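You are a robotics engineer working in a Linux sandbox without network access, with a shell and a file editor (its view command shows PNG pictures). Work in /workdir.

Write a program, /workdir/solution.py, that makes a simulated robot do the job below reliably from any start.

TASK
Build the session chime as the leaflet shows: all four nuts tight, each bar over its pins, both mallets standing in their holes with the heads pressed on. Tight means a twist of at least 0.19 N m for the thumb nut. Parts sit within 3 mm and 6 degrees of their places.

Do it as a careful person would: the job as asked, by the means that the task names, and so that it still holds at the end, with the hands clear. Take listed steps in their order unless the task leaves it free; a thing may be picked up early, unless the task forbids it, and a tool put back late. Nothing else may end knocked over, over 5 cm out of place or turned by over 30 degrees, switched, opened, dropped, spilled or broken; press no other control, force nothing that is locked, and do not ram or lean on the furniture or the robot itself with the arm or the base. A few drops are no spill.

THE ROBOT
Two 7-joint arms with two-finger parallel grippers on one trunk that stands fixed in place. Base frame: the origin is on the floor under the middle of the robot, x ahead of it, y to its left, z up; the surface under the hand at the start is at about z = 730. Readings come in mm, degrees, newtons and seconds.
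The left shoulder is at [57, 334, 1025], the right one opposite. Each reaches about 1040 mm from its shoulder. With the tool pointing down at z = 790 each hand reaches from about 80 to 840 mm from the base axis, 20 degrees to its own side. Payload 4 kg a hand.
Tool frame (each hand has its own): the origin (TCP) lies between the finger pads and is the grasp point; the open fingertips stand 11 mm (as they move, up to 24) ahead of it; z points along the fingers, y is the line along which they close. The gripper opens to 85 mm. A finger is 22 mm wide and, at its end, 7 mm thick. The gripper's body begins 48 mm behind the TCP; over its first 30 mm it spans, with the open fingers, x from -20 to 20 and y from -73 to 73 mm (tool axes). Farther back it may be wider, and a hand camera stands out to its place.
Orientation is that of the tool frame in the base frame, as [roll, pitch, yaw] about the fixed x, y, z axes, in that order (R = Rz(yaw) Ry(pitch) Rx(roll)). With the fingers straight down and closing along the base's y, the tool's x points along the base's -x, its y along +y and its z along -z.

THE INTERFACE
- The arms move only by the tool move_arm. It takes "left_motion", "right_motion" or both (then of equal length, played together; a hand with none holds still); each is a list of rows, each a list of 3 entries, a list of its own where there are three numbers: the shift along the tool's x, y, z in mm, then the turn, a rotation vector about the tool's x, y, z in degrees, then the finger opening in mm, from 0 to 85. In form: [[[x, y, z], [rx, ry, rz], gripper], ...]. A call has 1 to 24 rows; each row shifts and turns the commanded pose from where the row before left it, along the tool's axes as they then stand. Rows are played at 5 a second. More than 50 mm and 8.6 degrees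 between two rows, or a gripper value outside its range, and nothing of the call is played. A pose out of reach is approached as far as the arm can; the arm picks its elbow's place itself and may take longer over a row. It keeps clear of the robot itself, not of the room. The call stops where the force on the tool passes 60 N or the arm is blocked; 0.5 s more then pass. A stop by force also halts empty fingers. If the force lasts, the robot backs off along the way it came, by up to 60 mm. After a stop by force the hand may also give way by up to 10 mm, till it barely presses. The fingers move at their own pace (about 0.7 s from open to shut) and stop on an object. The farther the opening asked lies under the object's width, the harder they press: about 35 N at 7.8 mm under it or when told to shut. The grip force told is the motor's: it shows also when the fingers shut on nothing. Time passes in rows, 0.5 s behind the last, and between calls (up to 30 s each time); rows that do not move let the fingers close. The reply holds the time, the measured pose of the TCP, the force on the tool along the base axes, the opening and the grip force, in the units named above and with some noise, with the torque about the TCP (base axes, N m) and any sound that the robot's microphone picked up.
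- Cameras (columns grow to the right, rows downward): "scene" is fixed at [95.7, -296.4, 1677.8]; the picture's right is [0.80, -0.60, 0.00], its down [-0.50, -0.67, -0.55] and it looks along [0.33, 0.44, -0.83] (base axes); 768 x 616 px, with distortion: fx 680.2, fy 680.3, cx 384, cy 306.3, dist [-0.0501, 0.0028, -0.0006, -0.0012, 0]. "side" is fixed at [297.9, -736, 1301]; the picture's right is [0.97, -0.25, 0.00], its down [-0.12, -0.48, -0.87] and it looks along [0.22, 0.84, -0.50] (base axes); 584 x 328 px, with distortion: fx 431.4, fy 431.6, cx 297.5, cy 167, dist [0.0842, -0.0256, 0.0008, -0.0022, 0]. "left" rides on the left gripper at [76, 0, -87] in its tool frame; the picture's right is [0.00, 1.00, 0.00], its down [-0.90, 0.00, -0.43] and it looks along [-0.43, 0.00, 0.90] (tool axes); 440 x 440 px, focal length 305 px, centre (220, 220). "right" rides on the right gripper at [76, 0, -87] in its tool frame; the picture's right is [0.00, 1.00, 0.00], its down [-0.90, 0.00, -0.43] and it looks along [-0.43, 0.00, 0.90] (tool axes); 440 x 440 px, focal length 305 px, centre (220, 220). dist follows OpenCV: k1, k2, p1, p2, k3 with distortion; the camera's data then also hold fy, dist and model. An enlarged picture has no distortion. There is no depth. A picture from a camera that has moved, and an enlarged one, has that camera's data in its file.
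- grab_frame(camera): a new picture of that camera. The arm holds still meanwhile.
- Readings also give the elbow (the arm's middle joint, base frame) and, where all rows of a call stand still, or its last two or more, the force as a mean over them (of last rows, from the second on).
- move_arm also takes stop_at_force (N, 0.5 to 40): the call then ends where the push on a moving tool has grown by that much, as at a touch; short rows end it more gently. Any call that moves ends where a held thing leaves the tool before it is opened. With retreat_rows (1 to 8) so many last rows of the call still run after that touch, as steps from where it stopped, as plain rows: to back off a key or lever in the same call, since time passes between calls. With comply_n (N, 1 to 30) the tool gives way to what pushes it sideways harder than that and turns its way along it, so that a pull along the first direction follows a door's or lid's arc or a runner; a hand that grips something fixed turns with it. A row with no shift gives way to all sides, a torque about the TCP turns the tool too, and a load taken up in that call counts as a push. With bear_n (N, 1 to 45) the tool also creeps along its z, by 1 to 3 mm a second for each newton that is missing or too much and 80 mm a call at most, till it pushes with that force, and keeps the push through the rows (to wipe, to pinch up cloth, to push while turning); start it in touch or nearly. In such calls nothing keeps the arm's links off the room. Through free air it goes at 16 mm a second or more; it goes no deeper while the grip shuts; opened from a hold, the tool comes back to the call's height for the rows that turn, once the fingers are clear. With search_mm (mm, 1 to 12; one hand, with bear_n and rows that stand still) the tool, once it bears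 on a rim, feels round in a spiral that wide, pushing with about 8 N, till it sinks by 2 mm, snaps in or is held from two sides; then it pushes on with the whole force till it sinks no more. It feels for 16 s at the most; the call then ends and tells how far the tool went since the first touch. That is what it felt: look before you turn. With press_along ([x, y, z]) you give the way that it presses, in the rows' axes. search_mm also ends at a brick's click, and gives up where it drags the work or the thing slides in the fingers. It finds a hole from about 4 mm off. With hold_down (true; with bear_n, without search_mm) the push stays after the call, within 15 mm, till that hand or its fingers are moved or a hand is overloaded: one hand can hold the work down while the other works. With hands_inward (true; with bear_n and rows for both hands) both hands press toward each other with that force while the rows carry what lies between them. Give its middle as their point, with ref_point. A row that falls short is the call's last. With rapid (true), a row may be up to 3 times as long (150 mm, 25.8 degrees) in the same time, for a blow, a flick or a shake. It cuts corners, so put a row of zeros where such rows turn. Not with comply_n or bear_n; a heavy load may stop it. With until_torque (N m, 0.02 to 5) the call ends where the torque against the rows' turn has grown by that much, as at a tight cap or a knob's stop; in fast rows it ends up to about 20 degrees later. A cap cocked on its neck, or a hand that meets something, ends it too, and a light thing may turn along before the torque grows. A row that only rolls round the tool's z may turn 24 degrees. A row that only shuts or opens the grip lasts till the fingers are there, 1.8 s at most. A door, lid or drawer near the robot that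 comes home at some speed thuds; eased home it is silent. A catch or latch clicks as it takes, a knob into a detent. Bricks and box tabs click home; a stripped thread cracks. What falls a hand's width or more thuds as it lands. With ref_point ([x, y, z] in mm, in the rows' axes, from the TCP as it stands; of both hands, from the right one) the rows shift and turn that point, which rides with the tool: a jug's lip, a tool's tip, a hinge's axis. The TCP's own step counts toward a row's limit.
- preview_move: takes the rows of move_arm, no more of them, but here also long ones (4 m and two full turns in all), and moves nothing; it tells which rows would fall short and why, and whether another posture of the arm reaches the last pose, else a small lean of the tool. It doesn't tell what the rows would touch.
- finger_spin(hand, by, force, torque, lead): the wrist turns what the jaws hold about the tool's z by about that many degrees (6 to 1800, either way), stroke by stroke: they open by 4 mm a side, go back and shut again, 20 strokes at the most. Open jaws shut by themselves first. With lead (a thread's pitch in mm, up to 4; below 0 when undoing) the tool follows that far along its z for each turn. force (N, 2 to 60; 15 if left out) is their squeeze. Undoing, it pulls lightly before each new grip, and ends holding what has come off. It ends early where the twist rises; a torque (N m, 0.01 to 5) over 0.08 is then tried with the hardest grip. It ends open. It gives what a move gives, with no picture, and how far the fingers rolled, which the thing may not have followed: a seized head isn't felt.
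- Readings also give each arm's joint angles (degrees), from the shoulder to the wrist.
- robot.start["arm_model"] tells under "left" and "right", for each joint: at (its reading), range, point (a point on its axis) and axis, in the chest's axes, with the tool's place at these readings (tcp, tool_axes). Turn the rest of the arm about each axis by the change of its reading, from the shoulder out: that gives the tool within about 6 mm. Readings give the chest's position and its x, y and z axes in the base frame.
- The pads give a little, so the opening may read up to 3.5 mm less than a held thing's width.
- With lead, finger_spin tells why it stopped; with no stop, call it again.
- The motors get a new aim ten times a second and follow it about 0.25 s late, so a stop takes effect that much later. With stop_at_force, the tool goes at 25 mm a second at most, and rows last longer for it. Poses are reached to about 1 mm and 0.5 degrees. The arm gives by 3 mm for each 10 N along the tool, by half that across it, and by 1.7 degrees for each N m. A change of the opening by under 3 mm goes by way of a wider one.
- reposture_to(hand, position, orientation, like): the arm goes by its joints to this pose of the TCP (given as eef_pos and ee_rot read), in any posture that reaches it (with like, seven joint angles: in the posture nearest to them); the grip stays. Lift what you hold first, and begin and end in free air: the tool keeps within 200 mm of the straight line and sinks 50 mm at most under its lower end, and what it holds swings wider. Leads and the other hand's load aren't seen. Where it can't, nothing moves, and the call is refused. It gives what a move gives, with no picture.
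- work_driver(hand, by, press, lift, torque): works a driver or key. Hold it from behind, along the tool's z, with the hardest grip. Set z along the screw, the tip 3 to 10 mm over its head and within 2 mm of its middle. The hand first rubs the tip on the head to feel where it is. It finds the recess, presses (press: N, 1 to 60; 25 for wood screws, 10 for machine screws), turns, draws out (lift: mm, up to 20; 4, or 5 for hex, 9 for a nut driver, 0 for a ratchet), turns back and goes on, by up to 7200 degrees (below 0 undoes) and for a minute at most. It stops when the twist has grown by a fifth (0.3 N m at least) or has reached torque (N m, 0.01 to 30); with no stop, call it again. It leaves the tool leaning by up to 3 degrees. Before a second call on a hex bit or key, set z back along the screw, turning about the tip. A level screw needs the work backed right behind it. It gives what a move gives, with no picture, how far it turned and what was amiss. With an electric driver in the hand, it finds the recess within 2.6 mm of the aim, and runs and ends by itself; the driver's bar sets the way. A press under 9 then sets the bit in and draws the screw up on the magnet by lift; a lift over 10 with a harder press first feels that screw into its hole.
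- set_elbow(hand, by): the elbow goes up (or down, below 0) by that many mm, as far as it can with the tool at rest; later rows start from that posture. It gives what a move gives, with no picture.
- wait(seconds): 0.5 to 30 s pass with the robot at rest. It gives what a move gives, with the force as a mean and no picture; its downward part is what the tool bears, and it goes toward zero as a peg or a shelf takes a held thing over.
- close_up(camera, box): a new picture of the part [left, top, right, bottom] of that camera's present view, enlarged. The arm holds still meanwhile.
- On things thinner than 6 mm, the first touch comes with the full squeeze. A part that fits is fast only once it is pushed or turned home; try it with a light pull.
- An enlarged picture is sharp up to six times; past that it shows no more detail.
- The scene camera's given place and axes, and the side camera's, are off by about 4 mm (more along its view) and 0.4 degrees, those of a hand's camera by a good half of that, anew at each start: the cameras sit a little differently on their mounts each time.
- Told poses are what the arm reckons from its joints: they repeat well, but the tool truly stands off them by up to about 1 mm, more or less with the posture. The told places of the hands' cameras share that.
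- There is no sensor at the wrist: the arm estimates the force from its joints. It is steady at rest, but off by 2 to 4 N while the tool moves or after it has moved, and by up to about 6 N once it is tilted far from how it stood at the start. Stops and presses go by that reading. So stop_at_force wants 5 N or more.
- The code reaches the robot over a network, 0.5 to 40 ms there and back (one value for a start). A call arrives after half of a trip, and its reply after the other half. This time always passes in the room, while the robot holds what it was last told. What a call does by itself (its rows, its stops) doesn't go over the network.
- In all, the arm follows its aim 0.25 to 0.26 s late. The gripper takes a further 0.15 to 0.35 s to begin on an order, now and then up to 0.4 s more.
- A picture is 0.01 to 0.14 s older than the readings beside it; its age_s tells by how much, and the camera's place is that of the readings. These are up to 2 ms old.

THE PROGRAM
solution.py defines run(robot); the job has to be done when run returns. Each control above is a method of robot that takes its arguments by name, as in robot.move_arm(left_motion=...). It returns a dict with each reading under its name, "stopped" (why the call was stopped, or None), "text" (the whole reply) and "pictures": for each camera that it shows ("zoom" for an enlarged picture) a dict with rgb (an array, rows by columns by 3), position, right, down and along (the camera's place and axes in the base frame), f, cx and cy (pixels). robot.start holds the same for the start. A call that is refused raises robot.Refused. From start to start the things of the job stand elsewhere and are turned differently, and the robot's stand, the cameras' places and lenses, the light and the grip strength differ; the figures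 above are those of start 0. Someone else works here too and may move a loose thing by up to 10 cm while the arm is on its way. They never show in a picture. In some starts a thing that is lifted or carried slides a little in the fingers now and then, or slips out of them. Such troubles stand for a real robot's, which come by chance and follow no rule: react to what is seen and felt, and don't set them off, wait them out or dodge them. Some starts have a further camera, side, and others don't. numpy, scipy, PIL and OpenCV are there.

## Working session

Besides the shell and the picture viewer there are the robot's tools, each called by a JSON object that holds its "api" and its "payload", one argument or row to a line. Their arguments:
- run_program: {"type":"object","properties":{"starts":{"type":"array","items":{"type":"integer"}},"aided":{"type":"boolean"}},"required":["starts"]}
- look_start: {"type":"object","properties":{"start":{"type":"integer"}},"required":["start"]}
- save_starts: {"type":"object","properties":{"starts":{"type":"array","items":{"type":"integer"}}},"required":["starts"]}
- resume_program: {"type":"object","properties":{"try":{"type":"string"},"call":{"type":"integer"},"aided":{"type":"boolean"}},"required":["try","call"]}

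Start 0 reads:
time_s: 0.0
left_eef_pos: [459.0, 291.5, 1068.9]
left_ee_rot: [-180.0, 0.0, -179.9]
left_ft_force: [0.0, 0.0, 0.0]
left_moment: [0.0, 0.0, 0.0]
left_grip_width: 85.3
left_grasp_force: 0.1
left_joint angles: [-39.1, 24.6, -66.7, 86.4, 22.6, 83.9, 151.8]
left_elbow: [186.0, 444.0, 1410.1]
right_eef_pos: [520.3, -156.4, 1038.6]
right_ee_rot: [-180.0, 0.0, 180.0]
right_ft_force: [0.0, 0.0, 0.0]
right_moment: [0.0, 0.0, 0.0]
right_grip_width: 85.3
right_grasp_force: 0.2
right_joint angles: [-2.7, 31.1, -40.7, 73.5, 19.9, 82.4, 143.5]
right_elbow: [273.3, -347.1, 1387.0]
chest position: [-0.1, 0.2, 1024.8]
chest axes: [[1.0, 0.0004, 0.0], [-0.0004, 1.0, 0.0], [0.0, 0.0, 1.0]]
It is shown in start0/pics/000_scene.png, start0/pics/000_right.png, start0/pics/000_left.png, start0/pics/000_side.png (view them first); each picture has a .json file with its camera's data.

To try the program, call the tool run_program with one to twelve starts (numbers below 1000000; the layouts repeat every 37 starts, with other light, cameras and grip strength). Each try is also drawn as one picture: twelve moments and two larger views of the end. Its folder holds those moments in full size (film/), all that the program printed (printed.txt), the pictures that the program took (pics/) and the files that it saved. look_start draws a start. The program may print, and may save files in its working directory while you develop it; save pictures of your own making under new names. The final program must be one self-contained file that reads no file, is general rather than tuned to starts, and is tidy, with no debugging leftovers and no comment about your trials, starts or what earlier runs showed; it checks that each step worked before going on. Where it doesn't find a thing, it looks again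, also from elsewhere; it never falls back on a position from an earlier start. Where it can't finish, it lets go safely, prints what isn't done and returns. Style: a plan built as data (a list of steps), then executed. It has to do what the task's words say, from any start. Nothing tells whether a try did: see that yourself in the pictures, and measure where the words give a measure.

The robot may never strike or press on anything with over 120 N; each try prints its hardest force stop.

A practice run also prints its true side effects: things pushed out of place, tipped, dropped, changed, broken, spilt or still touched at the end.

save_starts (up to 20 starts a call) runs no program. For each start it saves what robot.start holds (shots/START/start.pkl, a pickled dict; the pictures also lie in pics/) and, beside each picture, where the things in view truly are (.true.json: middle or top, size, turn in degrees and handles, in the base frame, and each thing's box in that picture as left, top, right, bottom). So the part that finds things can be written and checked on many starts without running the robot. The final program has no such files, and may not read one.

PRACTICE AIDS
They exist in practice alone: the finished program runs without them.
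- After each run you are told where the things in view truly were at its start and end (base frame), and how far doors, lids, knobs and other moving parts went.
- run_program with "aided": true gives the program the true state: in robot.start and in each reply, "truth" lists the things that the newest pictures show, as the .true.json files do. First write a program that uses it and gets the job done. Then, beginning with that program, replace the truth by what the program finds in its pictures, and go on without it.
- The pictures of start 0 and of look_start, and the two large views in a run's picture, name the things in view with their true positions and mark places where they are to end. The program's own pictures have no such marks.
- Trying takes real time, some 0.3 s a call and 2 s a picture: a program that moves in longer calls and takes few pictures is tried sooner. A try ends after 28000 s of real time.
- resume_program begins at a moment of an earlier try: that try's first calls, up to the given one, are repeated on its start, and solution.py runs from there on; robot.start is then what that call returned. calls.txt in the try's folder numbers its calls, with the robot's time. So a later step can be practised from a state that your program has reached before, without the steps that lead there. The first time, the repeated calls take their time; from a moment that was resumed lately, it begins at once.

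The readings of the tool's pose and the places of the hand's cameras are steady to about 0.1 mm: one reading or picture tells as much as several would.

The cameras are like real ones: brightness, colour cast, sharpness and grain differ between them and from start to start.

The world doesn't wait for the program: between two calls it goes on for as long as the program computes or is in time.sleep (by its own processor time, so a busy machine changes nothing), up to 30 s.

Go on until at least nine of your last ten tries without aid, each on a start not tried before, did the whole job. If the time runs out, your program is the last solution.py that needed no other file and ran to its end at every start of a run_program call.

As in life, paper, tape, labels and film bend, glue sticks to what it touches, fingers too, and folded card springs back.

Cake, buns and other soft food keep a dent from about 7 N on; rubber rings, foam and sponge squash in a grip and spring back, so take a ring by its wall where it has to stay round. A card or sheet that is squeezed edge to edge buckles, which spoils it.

```bash
cd /workdir; ls -laR . | head -60; cat start0/pics/*.json; nproc; free -g; python3 -V
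```

```text
.:
total 16
drwxr-xr-x  4 agent agent 4096 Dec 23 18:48 .
drwxr-xr-x 22 root  root  4096 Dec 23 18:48 ..
drwxr-xr-x  2 agent agent 4096 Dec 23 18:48 pics
drwxr-xr-x  3 agent agent 4096 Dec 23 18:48 start0

./pics:
total 8
drwxr-xr-x 2 agent agent 4096 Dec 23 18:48 .
drwxr-xr-x 4 agent agent 4096 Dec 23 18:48 ..

./start0:
total 12
drwxr-xr-x 3 agent agent 4096 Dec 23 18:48 .
drwxr-xr-x 4 agent agent 4096 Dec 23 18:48 ..
drwxr-xr-x 2 agent agent 4096 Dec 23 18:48 pics

./start0/pics:
total 1536
drwxr-xr-x 2 agent agent   4096 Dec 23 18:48 .
drwxr-xr-x 3 agent agent   4096 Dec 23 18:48 ..
-rw-r--r-- 1 agent agent    193 Jan  1  1970 000_left.json
-rw-r--r-- 1 agent agent 287263 Jan  1  1970 000_left.png
-rw-r--r-- 1 agent agent    191 Jan  1  1970 000_right.json
-rw-r--r-- 1 agent agent 251480 Jan  1  1970 000_right.png
-rw-r--r-- 1 agent agent    274 Jan  1  1970 000_scene.json
-rw-r--r-- 1 agent agent 688835 Jan  1  1970 000_scene.png
-rw-r--r-- 1 agent agent    272 Jan  1  1970 000_side.json
-rw-r--r-- 1 agent agent 310551 Jan  1  1970 000_side.png
{"position": [382.7, 292.2, 1156.3], "right": [-0.0014, 1.0, -0.0001], "down": [0.9025, 0.0013, 0.4308], "along": [0.4308, 0.0005, -0.9025], "f": 304.9, "cx": 220.0, "cy": 220.0, "age_s": 0.11}{"position": [445.2, -156.0, 1126.2], "right": [0.002, 1.0, 0.0], "down": [0.9024, -0.0017, 0.4308], "along": [0.4308, -0.0008, -0.9024], "f": 304.9, "cx": 220.0, "cy": 220.0, "age_s": 0.108}{"position": [95.7, -296.4, 1677.8], "right": [0.8016, -0.5979, 0.0], "down": [-0.4986, -0.6684, -0.5519], "along": [0.33, 0.4424, -0.8339], "f": 680.2, "cx": 384.0, "cy": 306.3, "fy": 680.3, "dist": [-0.0501, 0.0028, -0.0006, -0.0012, 0], "model": "radial", "age_s": 0.112}{"position": [297.9, -736.0, 1301.0], "right": [0.968, -0.2509,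 0.0], "down": [-0.1247, -0.481, -0.8678], "along": [0.2178, 0.84, -0.4969], "f": 431.4, "cx": 297.5, "cy": 167.0, "fy": 431.6, "dist": [0.0842, -0.0256, 0.0008, -0.0022, 0], "model": "radial", "age_s": 0.133}2
               total        used        free      shared  buff/cache   available
Mem:               3           0           3           0           0           3
Swap:              0           0           0
Python 3.13.15
```

View /workdir/start0/pics/000_scene.png

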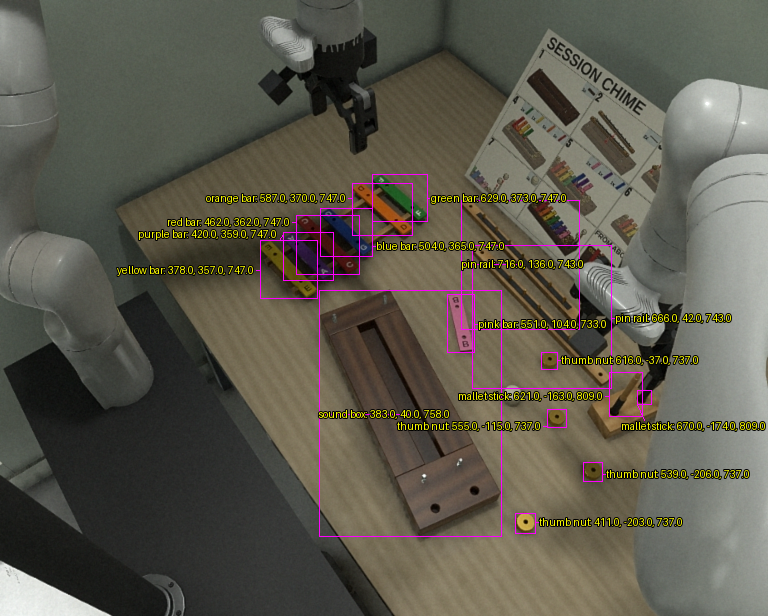

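View /workdir/start0/pics/000_right.png

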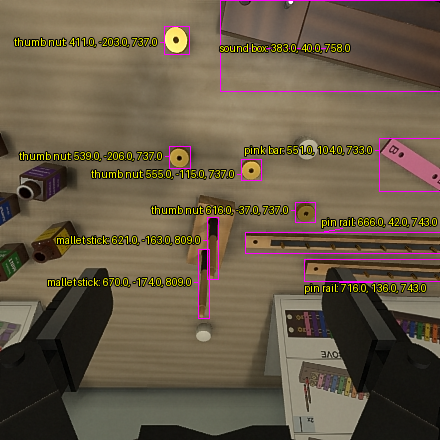

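View /workdir/start0/pics/000_left.png

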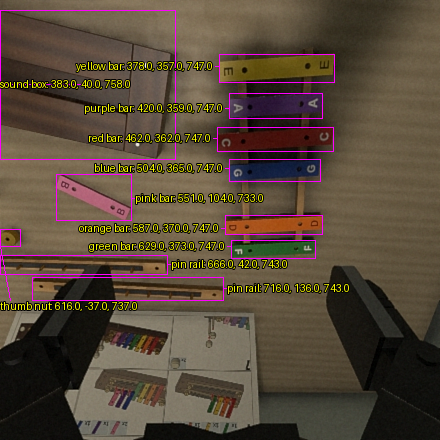

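View /workdir/start0/pics/000_side.png

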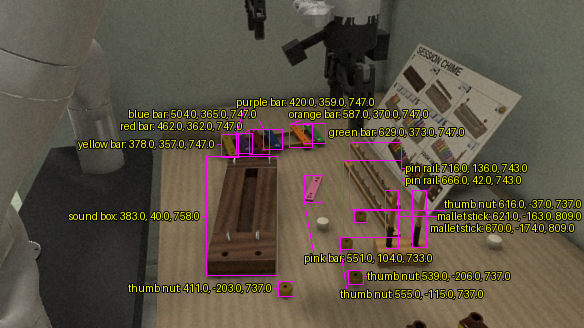

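{"api": "save_starts", "payload": {
  "starts": [0,1,2,3,4,5,6,7,8,9,10,11,12,13,14,15,16,17,18,19]
}}

```text
shots/0: start.pkl, pics/000_scene.true.json, pics/000_right.true.json, pics/000_left.true.json, pics/000_side.true.json
shots/1: start.pkl, pics/000_scene.true.json, pics/000_right.true.json, pics/000_left.true.json, pics/000_side.true.json
shots/2: start.pkl, pics/000_scene.true.json, pics/000_right.true.json, pics/000_left.true.json, pics/000_side.true.json
shots/3: start.pkl, pics/000_scene.true.json, pics/000_right.true.json, pics/000_left.true.json, pics/000_side.true.json
shots/4: start.pkl, pics/000_scene.true.json, pics/000_right.true.json, pics/000_left.true.json, pics/000_side.true.json
shots/5: start.pkl, pics/000_scene.true.json, pics/000_right.true.json, pics/000_left.true.json, pics/000_side.true.json
shots/6: start.pkl, pics/000_scene.true.json, pics/000_right.true.json, pics/000_left.true.json, pics/000_side.true.json
shots/7: start.pkl, pics/000_scene.true.json, pics/000_right.true.json, pics/000_left.true.json, pics/000_side.true.json
shots/8: start.pkl, pics/000_scene.true.json, pics/000_right.true.json, pics/000_left.true.json, pics/000_side.true.json
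shots/9: start.pkl, pics/000_scene.true.json, pics/000_right.true.json, pics/000_left.true.json, pics/000_side.true.json
shots/10: start.pkl, pics/000_scene.true.json, pics/000_right.true.json, pics/000_left.true.json, pics/000_side.true.json
shots/11: start.pkl, pics/000_scene.true.json, pics/000_right.true.json, pics/000_left.true.json, pics/000_side.true.json
shots/12: start.pkl, pics/000_scene.true.json, pics/000_right.true.json, pics/000_left.true.json, pics/000_side.true.json
shots/13: start.pkl, pics/000_scene.true.json, pics/000_right.true.json, pics/000_left.true.json, pics/000_side.true.json
shots/14: start.pkl, pics/000_scene.true.json, pics/000_right.true.json, pics/000_left.true.json, pics/000_side.true.json
shots/15: start.pkl, pics/000_scene.true.json, pics/000_right.true.json, pics/000_left.true.json, pics/000_side.true.json
shots/16: start.pkl, pics/000_scene.true.json, pics/000_right.true.json, pics/000_left.true.json, pics/000_side.true.json
shots/17: start.pkl, pics/000_scene.true.json, pics/000_right.true.json, pics/000_left.true.json, pics/000_side.true.json
shots/18: start.pkl, pics/000_scene.true.json, pics/000_right.true.json, pics/000_left.true.json, pics/000_side.true.json
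shots/19: start.pkl, pics/000_scene.true.json, pics/000_right.true.json, pics/000_left.true.json, pics/000_side.true.json
```

```bash
cd /workdir; ls shots shots/0 shots/0/*; cat shots/0/pics/*scene*.true.json; python3 -c "
import pickle
d=pickle.load(open('shots/0/start.pkl','rb'))
for k,v in d.items():
    if k=='pictures':
        for c,p in v.items(): print(c,{a:(b if a!='rgb' else b.shape) for a,b in p.items()})
    else: print(k,v)
"
```

```text
shots/0/start.pkl

shots:
0
1
10
11
12
13
14
15
16
17
18
19
2
3
4
5
6
7
8
9

shots/0:
pics
start.pkl

shots/0/pics:
000_left.json
000_left.png
000_left.true.json
000_right.json
000_right.png
000_right.true.json
000_scene.json
000_scene.png
000_scene.true.json
000_side.json
000_side.png
000_side.true.json
{"time_s": 0.0, "things": [{"name": "sound box", "centre": [383.0, 40.0, 758.0], "size": [373.0, 124.0, 56.0], "yaw": -102.0, "tilt": 0, "foot_top_z": [730.0, 786.0], "box": [319, 290, 501, 536]}, {"name": "pin rail", "centre": [666.0, 42.0, 743.0], "size": [320.0, 20.0, 27.0], "yaw": -92.0, "tilt": 0, "foot_top_z": [730.0, 757.0], "box": [472, 245, 611, 388]}, {"name": "pin rail", "centre": [716.0, 136.0, 743.0], "size": [320.0, 20.0, 27.0], "yaw": -93.0, "tilt": 0, "foot_top_z": [730.0, 757.0], "box": [461, 200, 579, 329]}, {"name": "red bar", "centre": [462.0, 362.0, 747.0], "size": [22.0, 150.0, 6.0], "yaw": 4.0, "tilt": 0, "foot_top_z": [744.0, 750.0], "box": [296, 215, 359, 274]}, {"name": "orange bar", "centre": [587.0, 370.0, 747.0], "size": [22.0, 143.0, 6.0], "yaw": 4.0, "tilt": 0, "foot_top_z": [744.0, 750.0], "box": [352, 183, 412, 235]}, {"name": "yellow bar", "centre": [378.0, 357.0, 747.0], "size": [22.0, 136.0, 6.0], "yaw": 4.0, "tilt": 0, "foot_top_z": [744.0, 750.0], "box": [260, 240, 317, 298]}, {"name":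 "green bar", "centre": [629.0, 373.0, 747.0], "size": [22.0, 129.0, 6.0], "yaw": 4.0, "tilt": 0, "foot_top_z": [744.0, 750.0], "box": [372, 174, 427, 221]}, {"name": "blue bar", "centre": [504.0, 365.0, 747.0], "size": [22.0, 122.0, 6.0], "yaw": 4.0, "tilt": 0, "foot_top_z": [744.0, 750.0], "box": [320, 208, 372, 256]}, {"name": "purple bar", "centre": [420.0, 359.0, 747.0], "size": [22.0, 115.0, 6.0], "yaw": 4.0, "tilt": 0, "foot_top_z": [744.0, 750.0], "box": [283, 232, 333, 280]}, {"name": "pink bar", "centre": [551.0, 104.0, 733.0], "size": [22.0, 108.0, 6.0], "yaw": 151.0, "tilt": 0, "foot_top_z": [730.0, 736.0], "box": [447, 294, 474, 352]}, {"name": "mallet stick", "centre": [621.0, -163.0, 809.0], "size": [11.0, 11.0, 147.0], "yaw": 78.0, "tilt": 0, "foot_top_z": [736.0, 883.0], "box": [609, 372, 642, 416]}, {"name": "mallet stick", "centre": [670.0, -174.0, 809.0], "size": [11.0, 11.0, 147.0], "yaw": 78.0, "tilt": 0, "foot_top_z": [736.0, 883.0], "box": [637, 390, 651, 404]}, {"name": "thumb nut", "centre": [539.0, -206.0, 737.0], "size": [25.0, 25.0, 15.0], "yaw": 94.0, "tilt": 0, "foot_top_z": [730.0, 745.0], "box": [583, 462, 602, 481]}, {"name": "thumb nut", "centre": [555.0, -115.0, 737.0], "size": [25.0, 25.0, 15.0], "yaw": 7.0, "tilt": 0, "foot_top_z": [730.0, 745.0], "box": [547, 409, 566, 427]}, {"name": "thumb nut", "centre": [411.0, -203.0, 737.0], "size": [25.0, 25.0, 15.0], "yaw": -123.0, "tilt": 0, "foot_top_z": [730.0, 745.0], "box": [515, 513, 535, 533]}, {"name": "thumb nut", "centre": [616.0, -37.0, 737.0], "size": [25.0, 25.0, 15.0], "yaw": -112.0, "tilt": 0, "foot_top_z": [730.0, 745.0], "box": [541, 352, 557, 369]}]}stopped None
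text time_s: 0.0
left_eef_pos: [459.0, 291.5, 1068.9]
left_ee_rot: [-180.0, 0.0, -179.9]
left_ft_force: [0.0, 0.0, 0.0]
left_moment: [0.0, 0.0, 0.0]
left_grip_width: 85.3
left_grasp_force: 0.1
left_joint angles: [-39.1, 24.6, -66.7, 86.4, 22.6, 83.9, 151.8]
left_elbow: [186.0, 444.0, 1410.1]
right_eef_pos: [520.3, -156.4, 1038.6]
right_ee_rot: [-180.0, 0.0, 180.0]
right_ft_force: [0.0, 0.0, 0.0]
right_moment: [0.0, 0.0, 0.0]
right_grip_width: 85.3
right_grasp_force: 0.2
right_joint angles: [-2.7, 31.1, -40.7, 73.5, 19.9, 82.4, 143.5]
right_elbow: [273.3, -347.1, 1387.0]
chest position: [-0.1, 0.2, 1024.8]
chest axes: [[1.0, 0.0004, 0.0], [-0.0004, 1.0, 0.0], [0.0, 0.0, 1.0]]
time_s 0.0
left_eef_pos [459.0, 291.5, 1068.9]
left_ee_rot [-180.0, 0.0, -179.9]
left_ft_force [0.0, 0.0, 0.0]
left_moment [0.0, 0.0, 0.0]
left_grip_width 85.3
left_grasp_force 0.1
left_joint angles [-39.1, 24.6, -66.7, 86.4, 22.6, 83.9, 151.8]
left_elbow [186.0, 444.0, 1410.1]
right_eef_pos [520.3, -156.4, 1038.6]
right_ee_rot [-180.0, 0.0, 180.0]
right_ft_force [0.0, 0.0, 0.0]
right_moment [0.0, 0.0, 0.0]
right_grip_width 85.3
right_grasp_force 0.2
right_joint angles [-2.7, 31.1, -40.7, 73.5, 19.9, 82.4, 143.5]
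right_elbow [273.3, -347.1, 1387.0]
chest position [-0.1, 0.2, 1024.8]
chest axes [[1.0, 0.0004, 0.0], [-0.0004, 1.0, 0.0], [0.0, 0.0, 1.0]]
scene {'position': array([  95.7, -296.4, 1677.8]), 'right': array([ 0.8016, -0.5979,  0.    ]), 'down': array([-0.4986, -0.6684, -0.5519]), 'along': array([ 0.33  ,  0.4424, -0.8339]), 'f': 680.2, 'cx': 384.0, 'cy': 306.3, 'fy': 680.3, 'dist': array([-0.0501,  0.0028, -0.0006, -0.0012,  0.    ]), 'model': 'radial', 'age_s': 0.112, 'rgb': (616, 768, 3)}
right {'position': array([ 445.2, -156. , 1126.2]), 'right': array([0.002, 1.   , 0.   ]), 'down': array([ 0.9024, -0.0017,  0.4308]), 'along': array([ 4.308e-01, -8.000e-04, -9.024e-01]), 'f': 304.9, 'cx': 220.0, 'cy': 220.0, 'age_s': 0.108, 'rgb': (440, 440, 3)}
left {'position': array([ 382.7,  292.2, 1156.3]), 'right': array([-1.4e-03,  1.0e+00, -1.0e-04]), 'down': array([0.9025, 0.0013, 0.4308]), 'along': array([ 4.308e-01,  5.000e-04, -9.025e-01]), 'f': 304.9, 'cx': 220.0, 'cy': 220.0, 'age_s': 0.11, 'rgb': (440, 440, 3)}
side {'position': array([ 297.9, -736. , 1301. ]), 'right': array([ 0.968 , -0.2509,  0.    ]), 'down': array([-0.1247, -0.481 , -0.8678]), 'along': array([ 0.2178,  0.84  , -0.4969]), 'f': 431.4, 'cx': 297.5, 'cy': 167.0, 'fy': 431.6, 'dist': array([ 0.0842, -0.0256,  0.0008, -0.0022,  0.    ]), 'model': 'radial', 'age_s': 0.133, 'rgb': (328, 584, 3)}
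arm_model {'left': {'at': [-39.06, 24.64, -66.67, 86.35, 22.6, 83.87, 151.77], 'range': [[-175.0, 175.0], [-126.0, 126.0], [-175.0, 175.0], [2.0, 145.0], [-175.0, 175.0], [-117.0, 117.0], [-175.0, 175.0]], 'point': [[60.0, 330.0, -128.4], [56.6, 334.2, 0.0], [120.7, 394.4, 191.2], [186.2, 444.3, 384.9], [366.5, 341.4, 365.1], [459.3, 291.6, 353.7], [459.2, 291.3, 186.3]], 'axis': [[0.0, 0.0, -1.0], [-0.6302, 0.7765, 0.0], [0.3237, 0.2627, 0.909], [0.3986, 0.8334, -0.3828], [0.877, -0.4685, -0.1069], [0.4711, 0.8821, -0.0007], [-0.0004, -0.0006, -1.0]], 'slides': [False, False, False, False, False, False, False], 'tcp': [459.1, 291.3, 44.2], 'tool_axes': [[-1.0, -0.0022, 0.0004], [-0.0022, 1.0, -0.0006], [-0.0004, -0.0006, -1.0]]}, 'right': {'at': [-2.65, 31.08, -40.7, 73.5, 19.86, 82.41, 143.49], 'range': [[-175.0, 175.0], [-126.0, 126.0], [-175.0, 175.0], [2.0, 145.0], [-175.0, 175.0], [-117.0, 117.0], [-175.0, 175.0]], 'point': [[60.0, -330.0, -128.4], [59.8, -335.4, 0.0], [167.9, -346.8, 180.2], [273.1, -346.8, 362.5], [436.0, -219.1, 337.1], [520.3, -156.5, 323.1], [520.2, -156.4, 155.7]], 'axis': [[0.0, 0.0, 1.0], [0.0463, 0.9989, 0.0], [-0.5157, 0.0239, -0.8564], [-0.5228, 0.7832, 0.3366], [-0.7973, -0.589, 0.132], [-0.5942, 0.8043, -0.0002], [-0.0001, 0.0001, 1.0]], 'slides': [False, False, False, False, False, False, False], 'tcp': [520.2, -156.4, 13.6], 'tool_axes': [[-1.0, 0.001, -0.0001], [0.001, 1.0, -0.0001], [0.0001, -0.0001, -1.0]]}}
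```

```bash
cd /workdir; mkdir -p v; cat > mont.py <<'E'
import pickle,sys,numpy as np
from PIL import Image
def mont(ims,cols,out):
    w=max(i.shape[1] for i in ims);h=max(i.shape[0] for i in ims)
    rows=(len(ims)+cols-1)//cols
    M=np.zeros((rows*h,cols*w,3),np.uint8)
    for k,i in enumerate(ims):
        M[k//cols*h:k//cols*h+i.shape[0],k%cols*w:k%cols*w+i.shape[1]]=i
    Image.fromarray(M).save(out)
if __name__=='__main__':
    for a in range(0,20,4):
        mont([pickle.load(open(f'shots/{s}/start.pkl','rb'))['pictures']['scene']['rgb'] for s in range(a,a+4)],2,f'v/sc{a}.png')
E
python3 mont.py
cat > solution.py <<'E'
import numpy as np
from PIL import Image
def run(robot):
    for i,b in enumerate([[460,20,700,260],[500,40,620,160],[560,70,680,190],[470,110,590,230],[530,140,650,260]]):
        r=robot.close_up(camera='scene',box=b)
        print(r['text'],r['pictures']['zoom']['rgb'].shape,{k:v for k,v in r['pictures']['zoom'].items() if k!='rgb'})
    for i,b in enumerate([[380,30,530,180],[400,40,480,120],[440,70,520,150],[380,100,460,180]]):
        r=robot.close_up(camera='side',box=b)
    r=robot.close_up(camera='left',box=[60,290,280,440])
    r=robot.close_up(camera='right',box=[100,100,340,340])
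E
```

```text
(no output)
```

{"api": "run_program", "payload": {
  "starts": [0],
  "aided": true
}}

```text
start 0: the program ran to its end; ended at 0 s after 11 calls; force stops 0; side effects: none; picture: runs/002_start0/film.png
truly, at the start (base frame, mm): sound box middle [383.0, 40.0, 758.0], turned -102.0 degrees; pin rail middle [666.0, 42.0, 743.0], turned -92.0 degrees; pin rail middle [716.0, 136.0, 743.0], turned -93.0 degrees; red bar middle [462.0, 362.0, 747.0], turned 4.0 degrees; orange bar middle [587.0, 370.0, 747.0], turned 4.0 degrees; yellow bar middle [378.0, 357.0, 747.0], turned 4.0 degrees; green bar middle [629.0, 373.0, 747.0], turned 4.0 degrees; blue bar middle [504.0, 365.0, 747.0], turned 4.0 degrees; purple bar middle [420.0, 359.0, 747.0], turned 4.0 degrees; pink bar middle [551.0, 104.0, 733.0], turned 151.0 degrees; mallet stick middle [621.0, -163.0, 809.0], turned 78.0 degrees; mallet stick middle [670.0, -174.0, 809.0], turned 78.0 degrees; thumb nut middle [539.0, -206.0, 737.0], turned 94.0 degrees; thumb nut middle [555.0, -115.0, 737.0], turned 7.0 degrees; thumb nut middle [411.0, -203.0, 737.0], turned -123.0 degrees; thumb nut middle [616.0, -37.0, 737.0], turned -112.0 degrees
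truly, at the end (base frame, mm): sound box middle [383.0, 40.0, 758.0], turned -102.0 degrees; pin rail middle [666.0, 42.0, 743.0], turned -92.0 degrees; pin rail middle [716.0, 136.0, 743.0], turned -93.0 degrees; red bar middle [462.0, 362.0, 747.0], turned 4.0 degrees; orange bar middle [587.0, 370.0, 747.0], turned 4.0 degrees; yellow bar middle [378.0, 357.0, 747.0], turned 4.0 degrees; green bar middle [629.0, 373.0, 747.0], turned 4.0 degrees; blue bar middle [504.0, 365.0, 747.0], turned 4.0 degrees; purple bar middle [420.0, 359.0, 747.0], turned 4.0 degrees; pink bar middle [551.0, 104.0, 733.0], turned 151.0 degrees; mallet stick middle [621.0, -163.0, 809.0], turned 78.0 degrees; mallet stick middle [670.0, -174.0, 809.0], turned 78.0 degrees; thumb nut middle [539.0, -206.0, 737.0], turned 94.0 degrees; thumb nut middle [555.0, -115.0, 737.0], turned 7.0 degrees; thumb nut middle [411.0, -203.0, 737.0], turned -123.0 degrees; thumb nut middle [616.0, -37.0, 737.0], turned -112.0 degrees
2.50 times; it has an f, cx and cy of its own (614, 768, 3) {'position': array([  95.7, -296.4, 1677.8]), 'right': array([ 0.8016, -0.5979,  0.    ]), 'down': array([-0.4986, -0.6684, -0.5519]), 'along': array([ 0.33  ,  0.4424, -0.8339]), 'f': 1700.3, 'cx': -114.9, 'cy': 730.1, 'age_s': 0.129}
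4.99 times; it has an f, cx and cy of its own (614, 768, 3) {'position': array([  95.7, -296.4, 1677.8]), 'right': array([ 0.8016, -0.5979,  0.    ]), 'down': array([-0.4986, -0.6684, -0.5519]), 'along': array([ 0.33  ,  0.4424, -0.8339]), 'f': 3393.8, 'cx': -504.4, 'cy': 1346.9, 'age_s': 0.125}
4.99 times; it has an f, cx and cy of its own (614, 768, 3) {'position': array([  95.7, -296.4, 1677.8]), 'right': array([ 0.8016, -0.5979,  0.    ]), 'down': array([-0.4986, -0.6684, -0.5519]), 'along': array([ 0.33  ,  0.4424, -0.8339]), 'f': 3393.8, 'cx': -809.1, 'cy': 1197.5, 'age_s': 0.122}
5.05 times; it has an f, cx and cy of its own (614, 768, 3) {'position': array([  95.7, -296.4, 1677.8]), 'right': array([ 0.8016, -0.5979,  0.    ]), 'down': array([-0.4986, -0.6684, -0.5519]), 'along': array([ 0.33  ,  0.4424, -0.8339]), 'f': 3435.6, 'cx': -358.9, 'cy': 1000.1, 'age_s': 0.119}
5.05 times; it has an f, cx and cy of its own (614, 768, 3) {'position': array([  95.7, -296.4, 1677.8]), 'right': array([ 0.8016, -0.5979,  0.    ]), 'down': array([-0.4986, -0.6684, -0.5519]), 'along': array([ 0.33  ,  0.4424, -0.8339]), 'f': 3435.6, 'cx': -665.9, 'cy': 848.9, 'age_s': 0.116}
```

View /workdir/v/sc0.png

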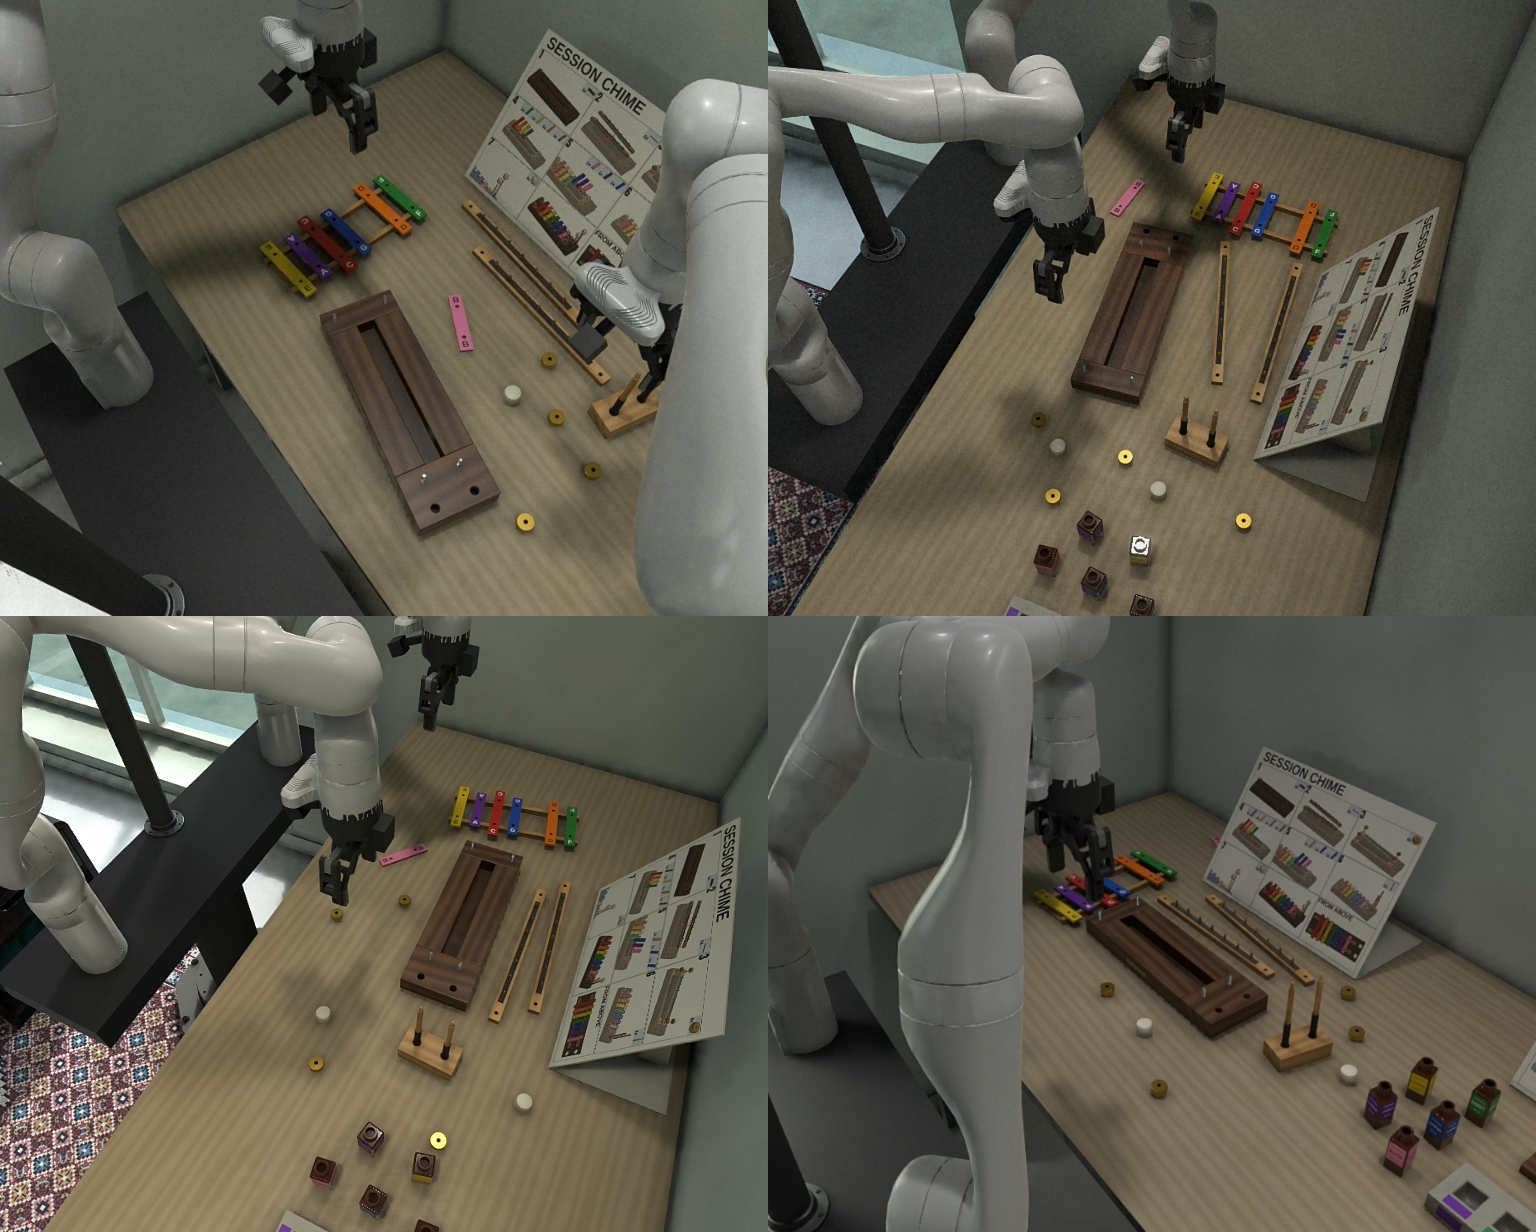

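```bash
cd /workdir; ls -R runs/002_start0; cat runs/002_start0/calls.txt
```

```text
runs/002_start0:
calls.txt
film
film.png
pics
printed.txt
solution.py

runs/002_start0/film:
00_0s.png
01_0s.png
02_0s.png
03_0s.png
04_0s.png
05_0s.png
06_0s.png
07_0s.png
08_0s.png
09_0s.png
10_0s.png
11_0s.png

runs/002_start0/pics:
000_left.json
000_left.png
000_right.json
000_right.png
000_scene.json
000_scene.png
000_side.json
000_side.png
001_zoom.json
001_zoom.png
002_zoom.json
002_zoom.png
003_zoom.json
003_zoom.png
004_zoom.json
004_zoom.png
005_zoom.json
005_zoom.png
006_zoom.json
006_zoom.png
007_zoom.json
007_zoom.png
008_zoom.json
008_zoom.png
009_zoom.json
009_zoom.png
010_zoom.json
010_zoom.png
011_zoom.json
011_zoom.png
1 0.1 s close_up
2 0.1 s close_up
3 0.1 s close_up
4 0.1 s close_up
5 0.2 s close_up
6 0.2 s close_up
7 0.2 s close_up
8 0.3 s close_up
9 0.3 s close_up
10 0.3 s close_up
11 0.3 s close_up
```

View /workdir/v/sc4.png

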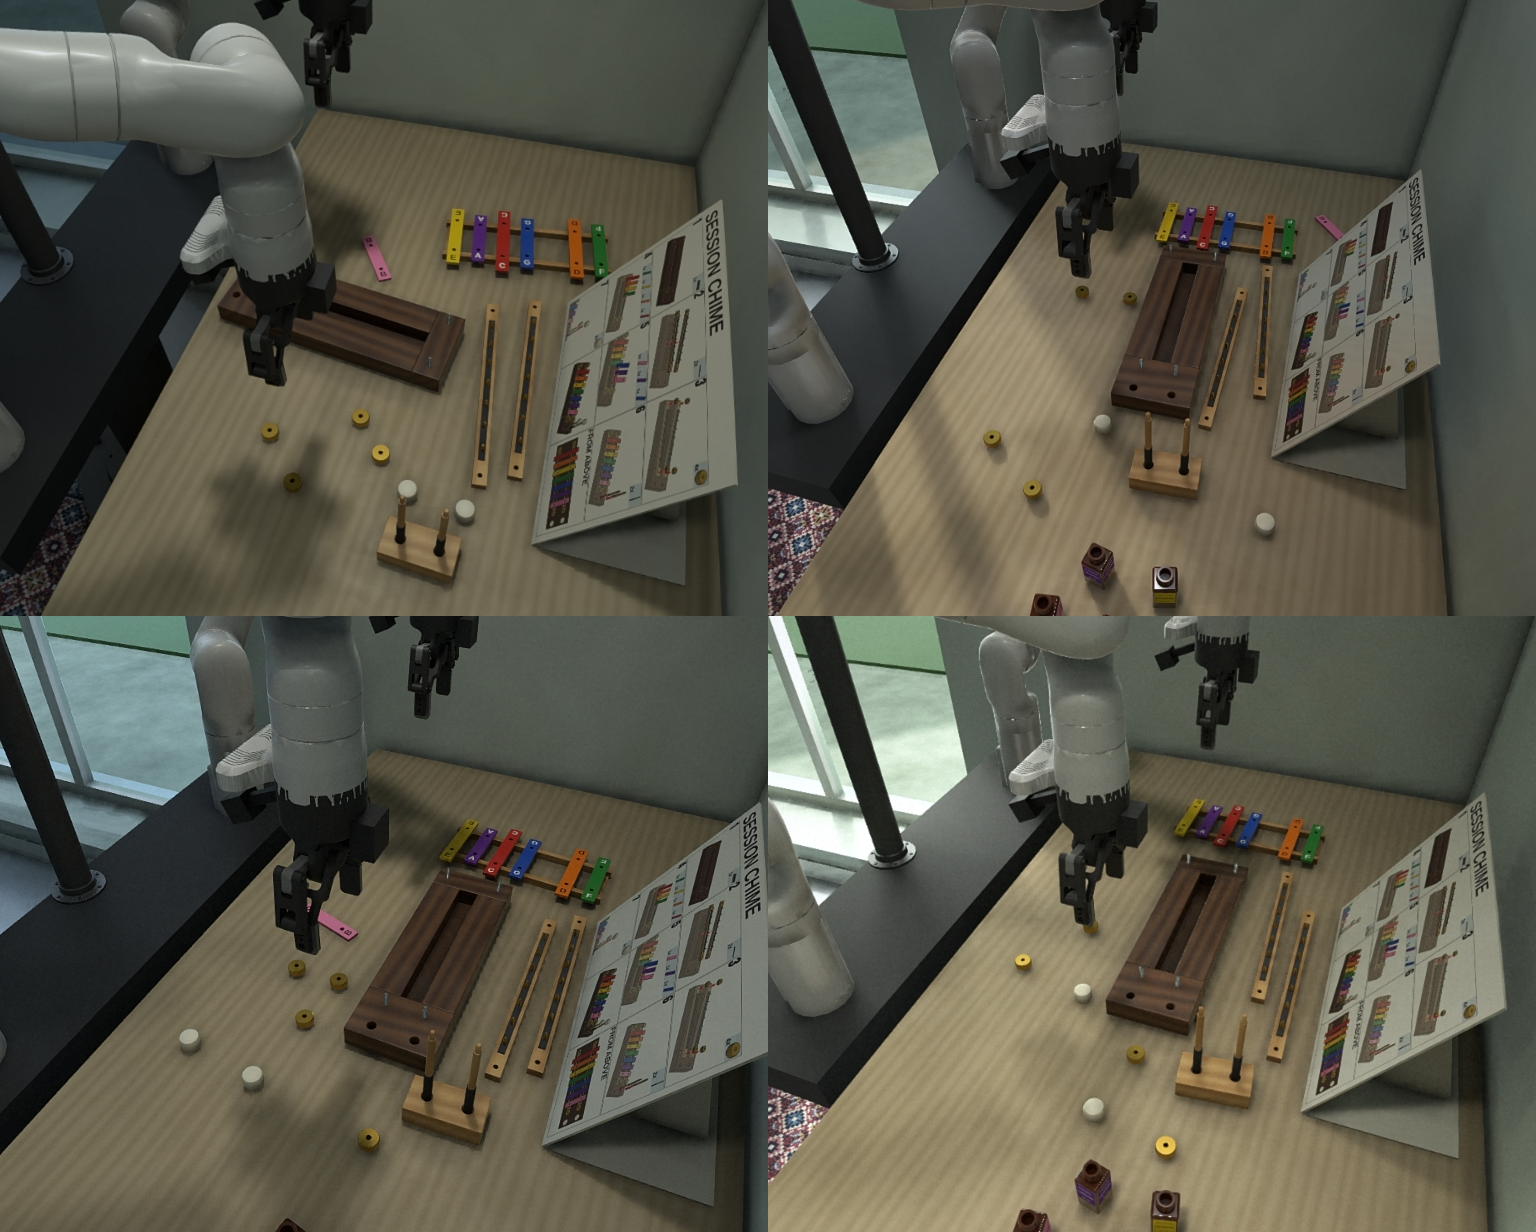

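```bash
cd /workdir; cat > tr.py <<'E'
import json,glob,sys
def truth(s):
    out={}
    for f in glob.glob(f'shots/{s}/pics/*.true.json'):
        for t in json.load(open(f))['things']:
            out[(t['name'],tuple(t['centre']))]=t
    return list(out.values())
if __name__=='__main__':
  for s in range(20):
    T=truth(s)
    print(s,'; '.join(f"{t['name'].replace(' bar','').replace('thumb ','').replace('mallet ','')} {t['centre'][0]:.0f},{t['centre'][1]:.0f},{t['foot_top_z'][0]:.0f}@{t['yaw']:.0f}" for t in sorted(T,key=lambda t:t['name']) if t['name'] not in('red bar','blue bar','purple bar','orange bar')))
E
python3 tr.py
python3 -c "
import pickle
for s in range(20):
    d=pickle.load(open(f'shots/{s}/start.pkl','rb'))
    print(s,d['left_eef_pos'],d['right_eef_pos'],d['chest position'],list(d['pictures']),d['pictures']['scene']['position'],d['pictures']['scene']['f'],d['pictures']['left']['f'],d['pictures']['left']['rgb'].shape)
"
cat > solution.py <<'E'
import numpy as np
from scipy.spatial.transform import Rotation as Ro
def run(robot):
    r=robot.start
    # camera of the left hand looks toward the leaflet
    for hand,pos,rot in [('left',[560,110,1050],[180,-25,180])]:
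        R=Ro.from_euler('xyz',[180,0,180],degrees=True)
        R=Ro.from_euler('y',-35,degrees=True)*R
        r=robot.reposture_to(hand=hand,position=pos,orientation=list(R.as_euler('xyz',degrees=True)))
        print(r['text'])
    robot.grab_frame(camera='left')
    for y in (60,160,260):
        for x in (40,160,280):
            robot.close_up(camera='left',box=[x,y,x+130,y+130])
E
```

```text
0 green 629,373,744@4; stick 621,-163,736@78; stick 670,-174,736@78; pin rail 666,42,730@-92; pin rail 716,136,730@-93; pink 551,104,730@151; sound box 383,40,730@-102; nut 539,-206,730@94; nut 555,-115,730@7; nut 411,-203,730@-123; nut 616,-37,730@-112; yellow 378,357,744@4
1 green 754,349,744@-2; stick 641,-168,736@85; stick 691,-172,736@85; pin rail 618,106,730@-74; pin rail 730,101,730@-88; pink 345,303,730@172; sound box 471,42,730@95; nut 566,-239,730@-169; nut 781,-271,730@-111; nut 484,-344,730@159; nut 402,-230,730@135; yellow 502,357,744@-2
2 green 781,372,744@10; stick 667,-254,736@87; stick 717,-257,736@87; pin rail 769,7,730@-90; pin rail 818,53,730@-87; pink 470,145,730@140; sound box 653,30,730@-89; nut 530,-349,730@-2; nut 756,-380,730@-158; nut 417,-63,730@-171; nut 525,25,730@-116; yellow 533,329,744@10
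3 green 823,433,744@5; stick 644,-154,736@78; stick 693,-164,736@78; pin rail 765,165,730@-89; pin rail 826,109,730@-96; pink 1001,412,730@-22; sound box 641,132,730@-90; nut 513,144,730@-155; nut 448,-95,730@-149; nut 839,-109,730@-52; nut 773,-188,730@-89; yellow 572,411,744@5
4 green 863,269,744@6; stick 645,-316,736@86; stick 695,-319,736@86; pin rail 714,-53,730@-85; pin rail 770,-29,730@-89; pink 486,168,730@-148; sound box 470,9,730@172; nut 548,-151,730@153; nut 430,-204,730@144; nut 486,-269,730@-38; nut 590,-199,730@-4; yellow 612,243,744@6
5 green 736,260,744@2; stick 589,-323,736@93; stick 639,-320,736@93; pin rail 659,-67,730@-92; pin rail 715,10,730@-86; pink 827,329,730@-143; sound box 563,-33,730@-89; nut 467,14,730@158; nut 351,-327,730@130; nut 440,-388,730@-177; nut 376,10,730@-62; yellow 484,253,744@2
6 green 745,363,744@-4; stick 628,-157,736@93; stick 678,-155,736@93; pin rail 693,75,730@-91; pin rail 738,102,730@90; pink 367,99,730@72; sound box 558,78,730@-91; nut 583,-226,730@94; nut 373,-17,730@30; nut 441,-16,730@-109; nut 429,-96,730@-93; yellow 494,381,744@-4
7 green 697,296,744@-3; stick 630,-288,736@96; stick 679,-283,736@96; pin rail 673,34,730@-88; pin rail 721,-62,730@-90; pink 869,180,730@84; sound box 537,-34,730@-90; nut 623,-393,730@-76; nut 542,-278,730@-69; nut 315,-171,730@-76; nut 381,-58,730@34; yellow 445,307,744@-3
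8 green 704,442,744@19; stick 573,-172,736@91; stick 623,-172,736@91; pin rail 634,136,730@75; pin rail 734,47,730@-88; pink 841,376,730@152; sound box 395,69,730@49; nut 467,-273,730@35; nut 748,-264,730@-147; nut 669,-300,730@152; nut 515,-190,730@-140; yellow 465,361,744@19
9 green 737,308,744@-5; stick 661,-197,736@96; stick 710,-192,736@96; pin rail 426,-61,730@-79; pin rail 717,24,730@-87; pink 910,291,730@-151; sound box 545,12,730@-90; nut 501,-334,730@-112; nut 646,-104,730@64; nut 660,-292,730@155; nut 800,-249,730@1; yellow 485,328,744@-5
10 green 675,286,744@-16; stick 684,-253,736@83; stick 734,-260,736@83; pin rail 709,-6,730@-93; pin rail 783,41,730@-87; pink 809,288,730@-31; sound box 593,2,730@-90; nut 573,-234,730@104; nut 793,-213,730@3; nut 461,56,730@-141; nut 652,-329,730@179; yellow 432,354,744@-16
11 green 813,310,744@-13; stick 593,-226,736@81; stick 643,-234,736@81; pin rail 657,41,730@-86; pin rail 718,37,730@-88; pink 479,131,730@-110; sound box 425,-14,730@-171; nut 601,-377,730@-92; nut 435,-152,730@-119; nut 469,-320,730@-25; nut 625,-324,730@-21; yellow 567,365,744@-13
12 green 640,244,744@-26; stick 602,-276,736@70; stick 649,-293,736@70; pin rail 669,-14,730@-88; pin rail 712,-54,730@-91; pink 564,281,744@-26; sound box 433,2,730@-162; nut 430,-239,730@-49; nut 365,-312,730@-59; nut 717,-293,730@-58; nut 821,-285,730@0; yellow 413,354,744@-26
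13 green 750,367,744@3; stick 706,-258,736@80; stick 755,-267,736@80; pin rail 716,5,730@-101; pin rail 437,93,730@94; pink 666,362,744@3; sound box 578,27,730@92; nut 586,-232,730@-172; nut 645,-234,730@104; nut 816,-285,730@146; nut 507,-254,730@-36; yellow 499,353,744@3
14 green 810,297,744@12; stick 650,-284,736@93; stick 700,-281,736@93; pin rail 689,-77,730@-92; pin rail 762,-53,730@-97; pink 358,142,730@-68; sound box 550,-42,730@-103; nut 761,-348,730@-96; nut 595,-401,730@-150; nut 459,-381,730@-132; nut 869,-323,730@92; yellow 563,244,744@12
15 green 715,303,744@-14; stick 673,-241,736@95; stick 723,-237,736@95; pin rail 719,58,730@-90; pin rail 761,14,730@-88; pink 633,322,744@-14; sound box 583,27,730@-87; nut 399,-41,730@107; nut 554,-257,730@-49; nut 763,-391,730@9; nut 410,-109,730@-151; yellow 470,362,744@-14
16 green 641,362,744@7; stick 655,-264,736@98; stick 704,-257,736@98; pin rail 652,-10,730@-91; pin rail 716,65,730@-81; pink 558,352,744@7; sound box 552,27,730@-93; nut 423,-127,730@173; nut 488,-241,730@176; nut 736,-376,730@-174; nut 720,-138,730@170; yellow 391,331,744@7
17 green 724,347,744@-4; stick 685,-219,736@95; stick 735,-215,736@95; pin rail 662,29,730@72; pin rail 762,5,730@-94; pink 946,246,730@141; sound box 506,29,730@95; nut 680,-297,730@79; nut 565,-234,730@-75; nut 732,-308,730@-16; nut 733,-360,730@-173; yellow 473,365,744@-4
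18 green 811,273,744@-1; stick 586,-263,736@112; stick 632,-244,736@112; pin rail 589,32,730@-86; pin rail 705,-103,730@-92; pink 727,275,744@-1; sound box 420,-75,730@-103; nut 629,-358,730@-86; nut 463,-410,730@-124; nut 698,-317,730@-61; nut 582,-176,730@94; yellow 559,278,744@-1
19 green 619,449,744@21; stick 511,-226,736@67; stick 557,-246,736@67; pin rail 663,-31,730@-91; pin rail 711,60,730@-87; pink 697,311,730@19; sound box 545,61,730@-90; nut 338,-14,730@176; nut 626,-305,730@36; nut 412,-256,730@80; nut 683,-254,730@-39; yellow 384,359,744@21
0 [459.0, 291.5, 1068.9] [520.3, -156.4, 1038.6] [-0.1, 0.2, 1024.8] ['scene', 'right', 'left', 'side'] [  95.7 -296.4 1677.8] 680.2 304.9 (440, 440, 3)
1 [492.9, 227.9, 1016.2] [442.1, -127.6, 1052.4] [-0.0, -0.0, 1024.7] ['scene', 'right', 'left', 'side'] [ 787.3 -698.5 1920.4] 767.3 304.9 (440, 440, 3)
2 [498.8, 217.7, 1044.7] [519.2, -160.4, 1004.3] [-0.0, 0.0, 1024.6] ['scene', 'right', 'left', 'side'] [ 769.8 -608.3 1586.9] 538.0 304.9 (440, 440, 3)
3 [563.5, 444.2, 1007.1] [376.0, -15.0, 1088.5] [0.1, 0.2, 1024.7] ['scene', 'right', 'left', 'side'] [ -40.6 -753.  1598.7] 785.4 304.9 (440, 440, 3)
4 [429.3, 164.4, 1071.8] [495.1, -223.2, 996.3] [-0.0, 0.1, 1025.0] ['scene', 'right', 'left', 'side'] [ 704.  -617.7 1576.5] 674.2 304.9 (440, 440, 3)
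5 [414.0, 199.7, 1074.2] [497.1, -220.8, 1054.3] [-0.0, -0.0, 1024.7] ['scene', 'right', 'left', 'side'] [ 705.3 -737.4 1494.5] 592.7 304.9 (440, 440, 3)
6 [456.5, 295.4, 1040.5] [518.1, -162.8, 1017.8] [0.0, 0.0, 1024.9] ['scene', 'right', 'left', 'side'] [ 744.  -563.5 1421.5] 639.1 304.9 (440, 440, 3)
7 [524.3, 143.6, 1019.5] [488.2, -238.2, 980.1] [0.1, 0.0, 1024.9] ['scene', 'right', 'left', 'side'] [ 732.  -760.6 1440.8] 624.3 304.9 (440, 440, 3)
8 [503.9, 293.8, 1078.2] [523.6, -146.6, 986.1] [-0.1, 0.1, 1024.7] ['scene', 'right', 'left', 'side'] [ 332.1 -972.8 2206.5] 785.4 304.9 (440, 440, 3)
9 [511.5, 183.8, 991.6] [498.8, -216.4, 1032.4] [-0.1, 0.2, 1024.7] ['scene', 'right', 'left', 'side'] [ 637.2 -694.3 1541.4] 663.9 304.9 (440, 440, 3)
10 [473.6, 266.5, 1084.0] [496.6, -221.2, 1038.3] [0.1, -0.1, 1024.8] ['scene', 'right', 'left', 'side'] [ 693.6 -561.1 1598. ] 546.5 304.9 (440, 440, 3)
11 [497.2, 218.3, 1022.6] [437.5, -141.4, 1081.6] [0.1, -0.0, 1024.7] ['scene', 'right', 'left', 'side'] [ 183.3 -668.1 1452.7] 661.3 304.9 (440, 440, 3)
12 [516.7, 168.9, 1019.6] [430.8, -158.3, 1088.8] [0.0, 0.1, 1024.8] ['scene', 'right', 'left', 'side'] [ 870.6 -495.6 1628.4] 525.4 304.9 (440, 440, 3)
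13 [450.5, 304.2, 1035.7] [440.9, -131.7, 1043.1] [-0.1, 0.0, 1024.7] ['scene', 'right', 'left', 'side'] [ 659.1 -846.6 1822.5] 785.4 304.9 (440, 440, 3)
14 [515.2, 173.2, 1030.5] [494.0, -227.4, 1022.5] [0.1, -0.1, 1024.7] ['scene', 'right', 'left', 'side'] [ 684.5 -931.4 1805.5] 785.4 304.9 (440, 440, 3)
15 [477.7, 259.7, 1026.3] [434.4, -151.5, 1055.6] [-0.0, 0.1, 1024.8] ['scene', 'right', 'left', 'side'] [   76.4 -1052.6  1619.1] 785.4 304.9 (440, 440, 3)
16 [504.7, 201.7, 1038.2] [526.6, -132.6, 988.9] [-0.0, 0.0, 1024.8] ['scene', 'right', 'left', 'side'] [  79.7 -740.1 1379.3] 644.3 304.9 (440, 440, 3)
17 [478.1, 259.3, 1031.2] [433.0, -154.7, 1060.3] [-0.3, -0.0, 1024.8] ['scene', 'right', 'left', 'side'] [ 203.2 -651.8 1401.5] 651.1 304.9 (440, 440, 3)
18 [492.8, 229.7, 983.9] [425.1, -175.2, 1078.1] [-0.1, -0.1, 1024.7] ['scene', 'right', 'left', 'side'] [ 239.1 -758.1 1532.3] 636.5 304.9 (440, 440, 3)
19 [472.4, 268.4, 1057.8] [448.4, -100.8, 1071.4] [0.0, 0.1, 1024.8] ['scene', 'right', 'left', 'side'] [ 631.8 -535.1 1660.5] 562.8 304.9 (440, 440, 3)
```

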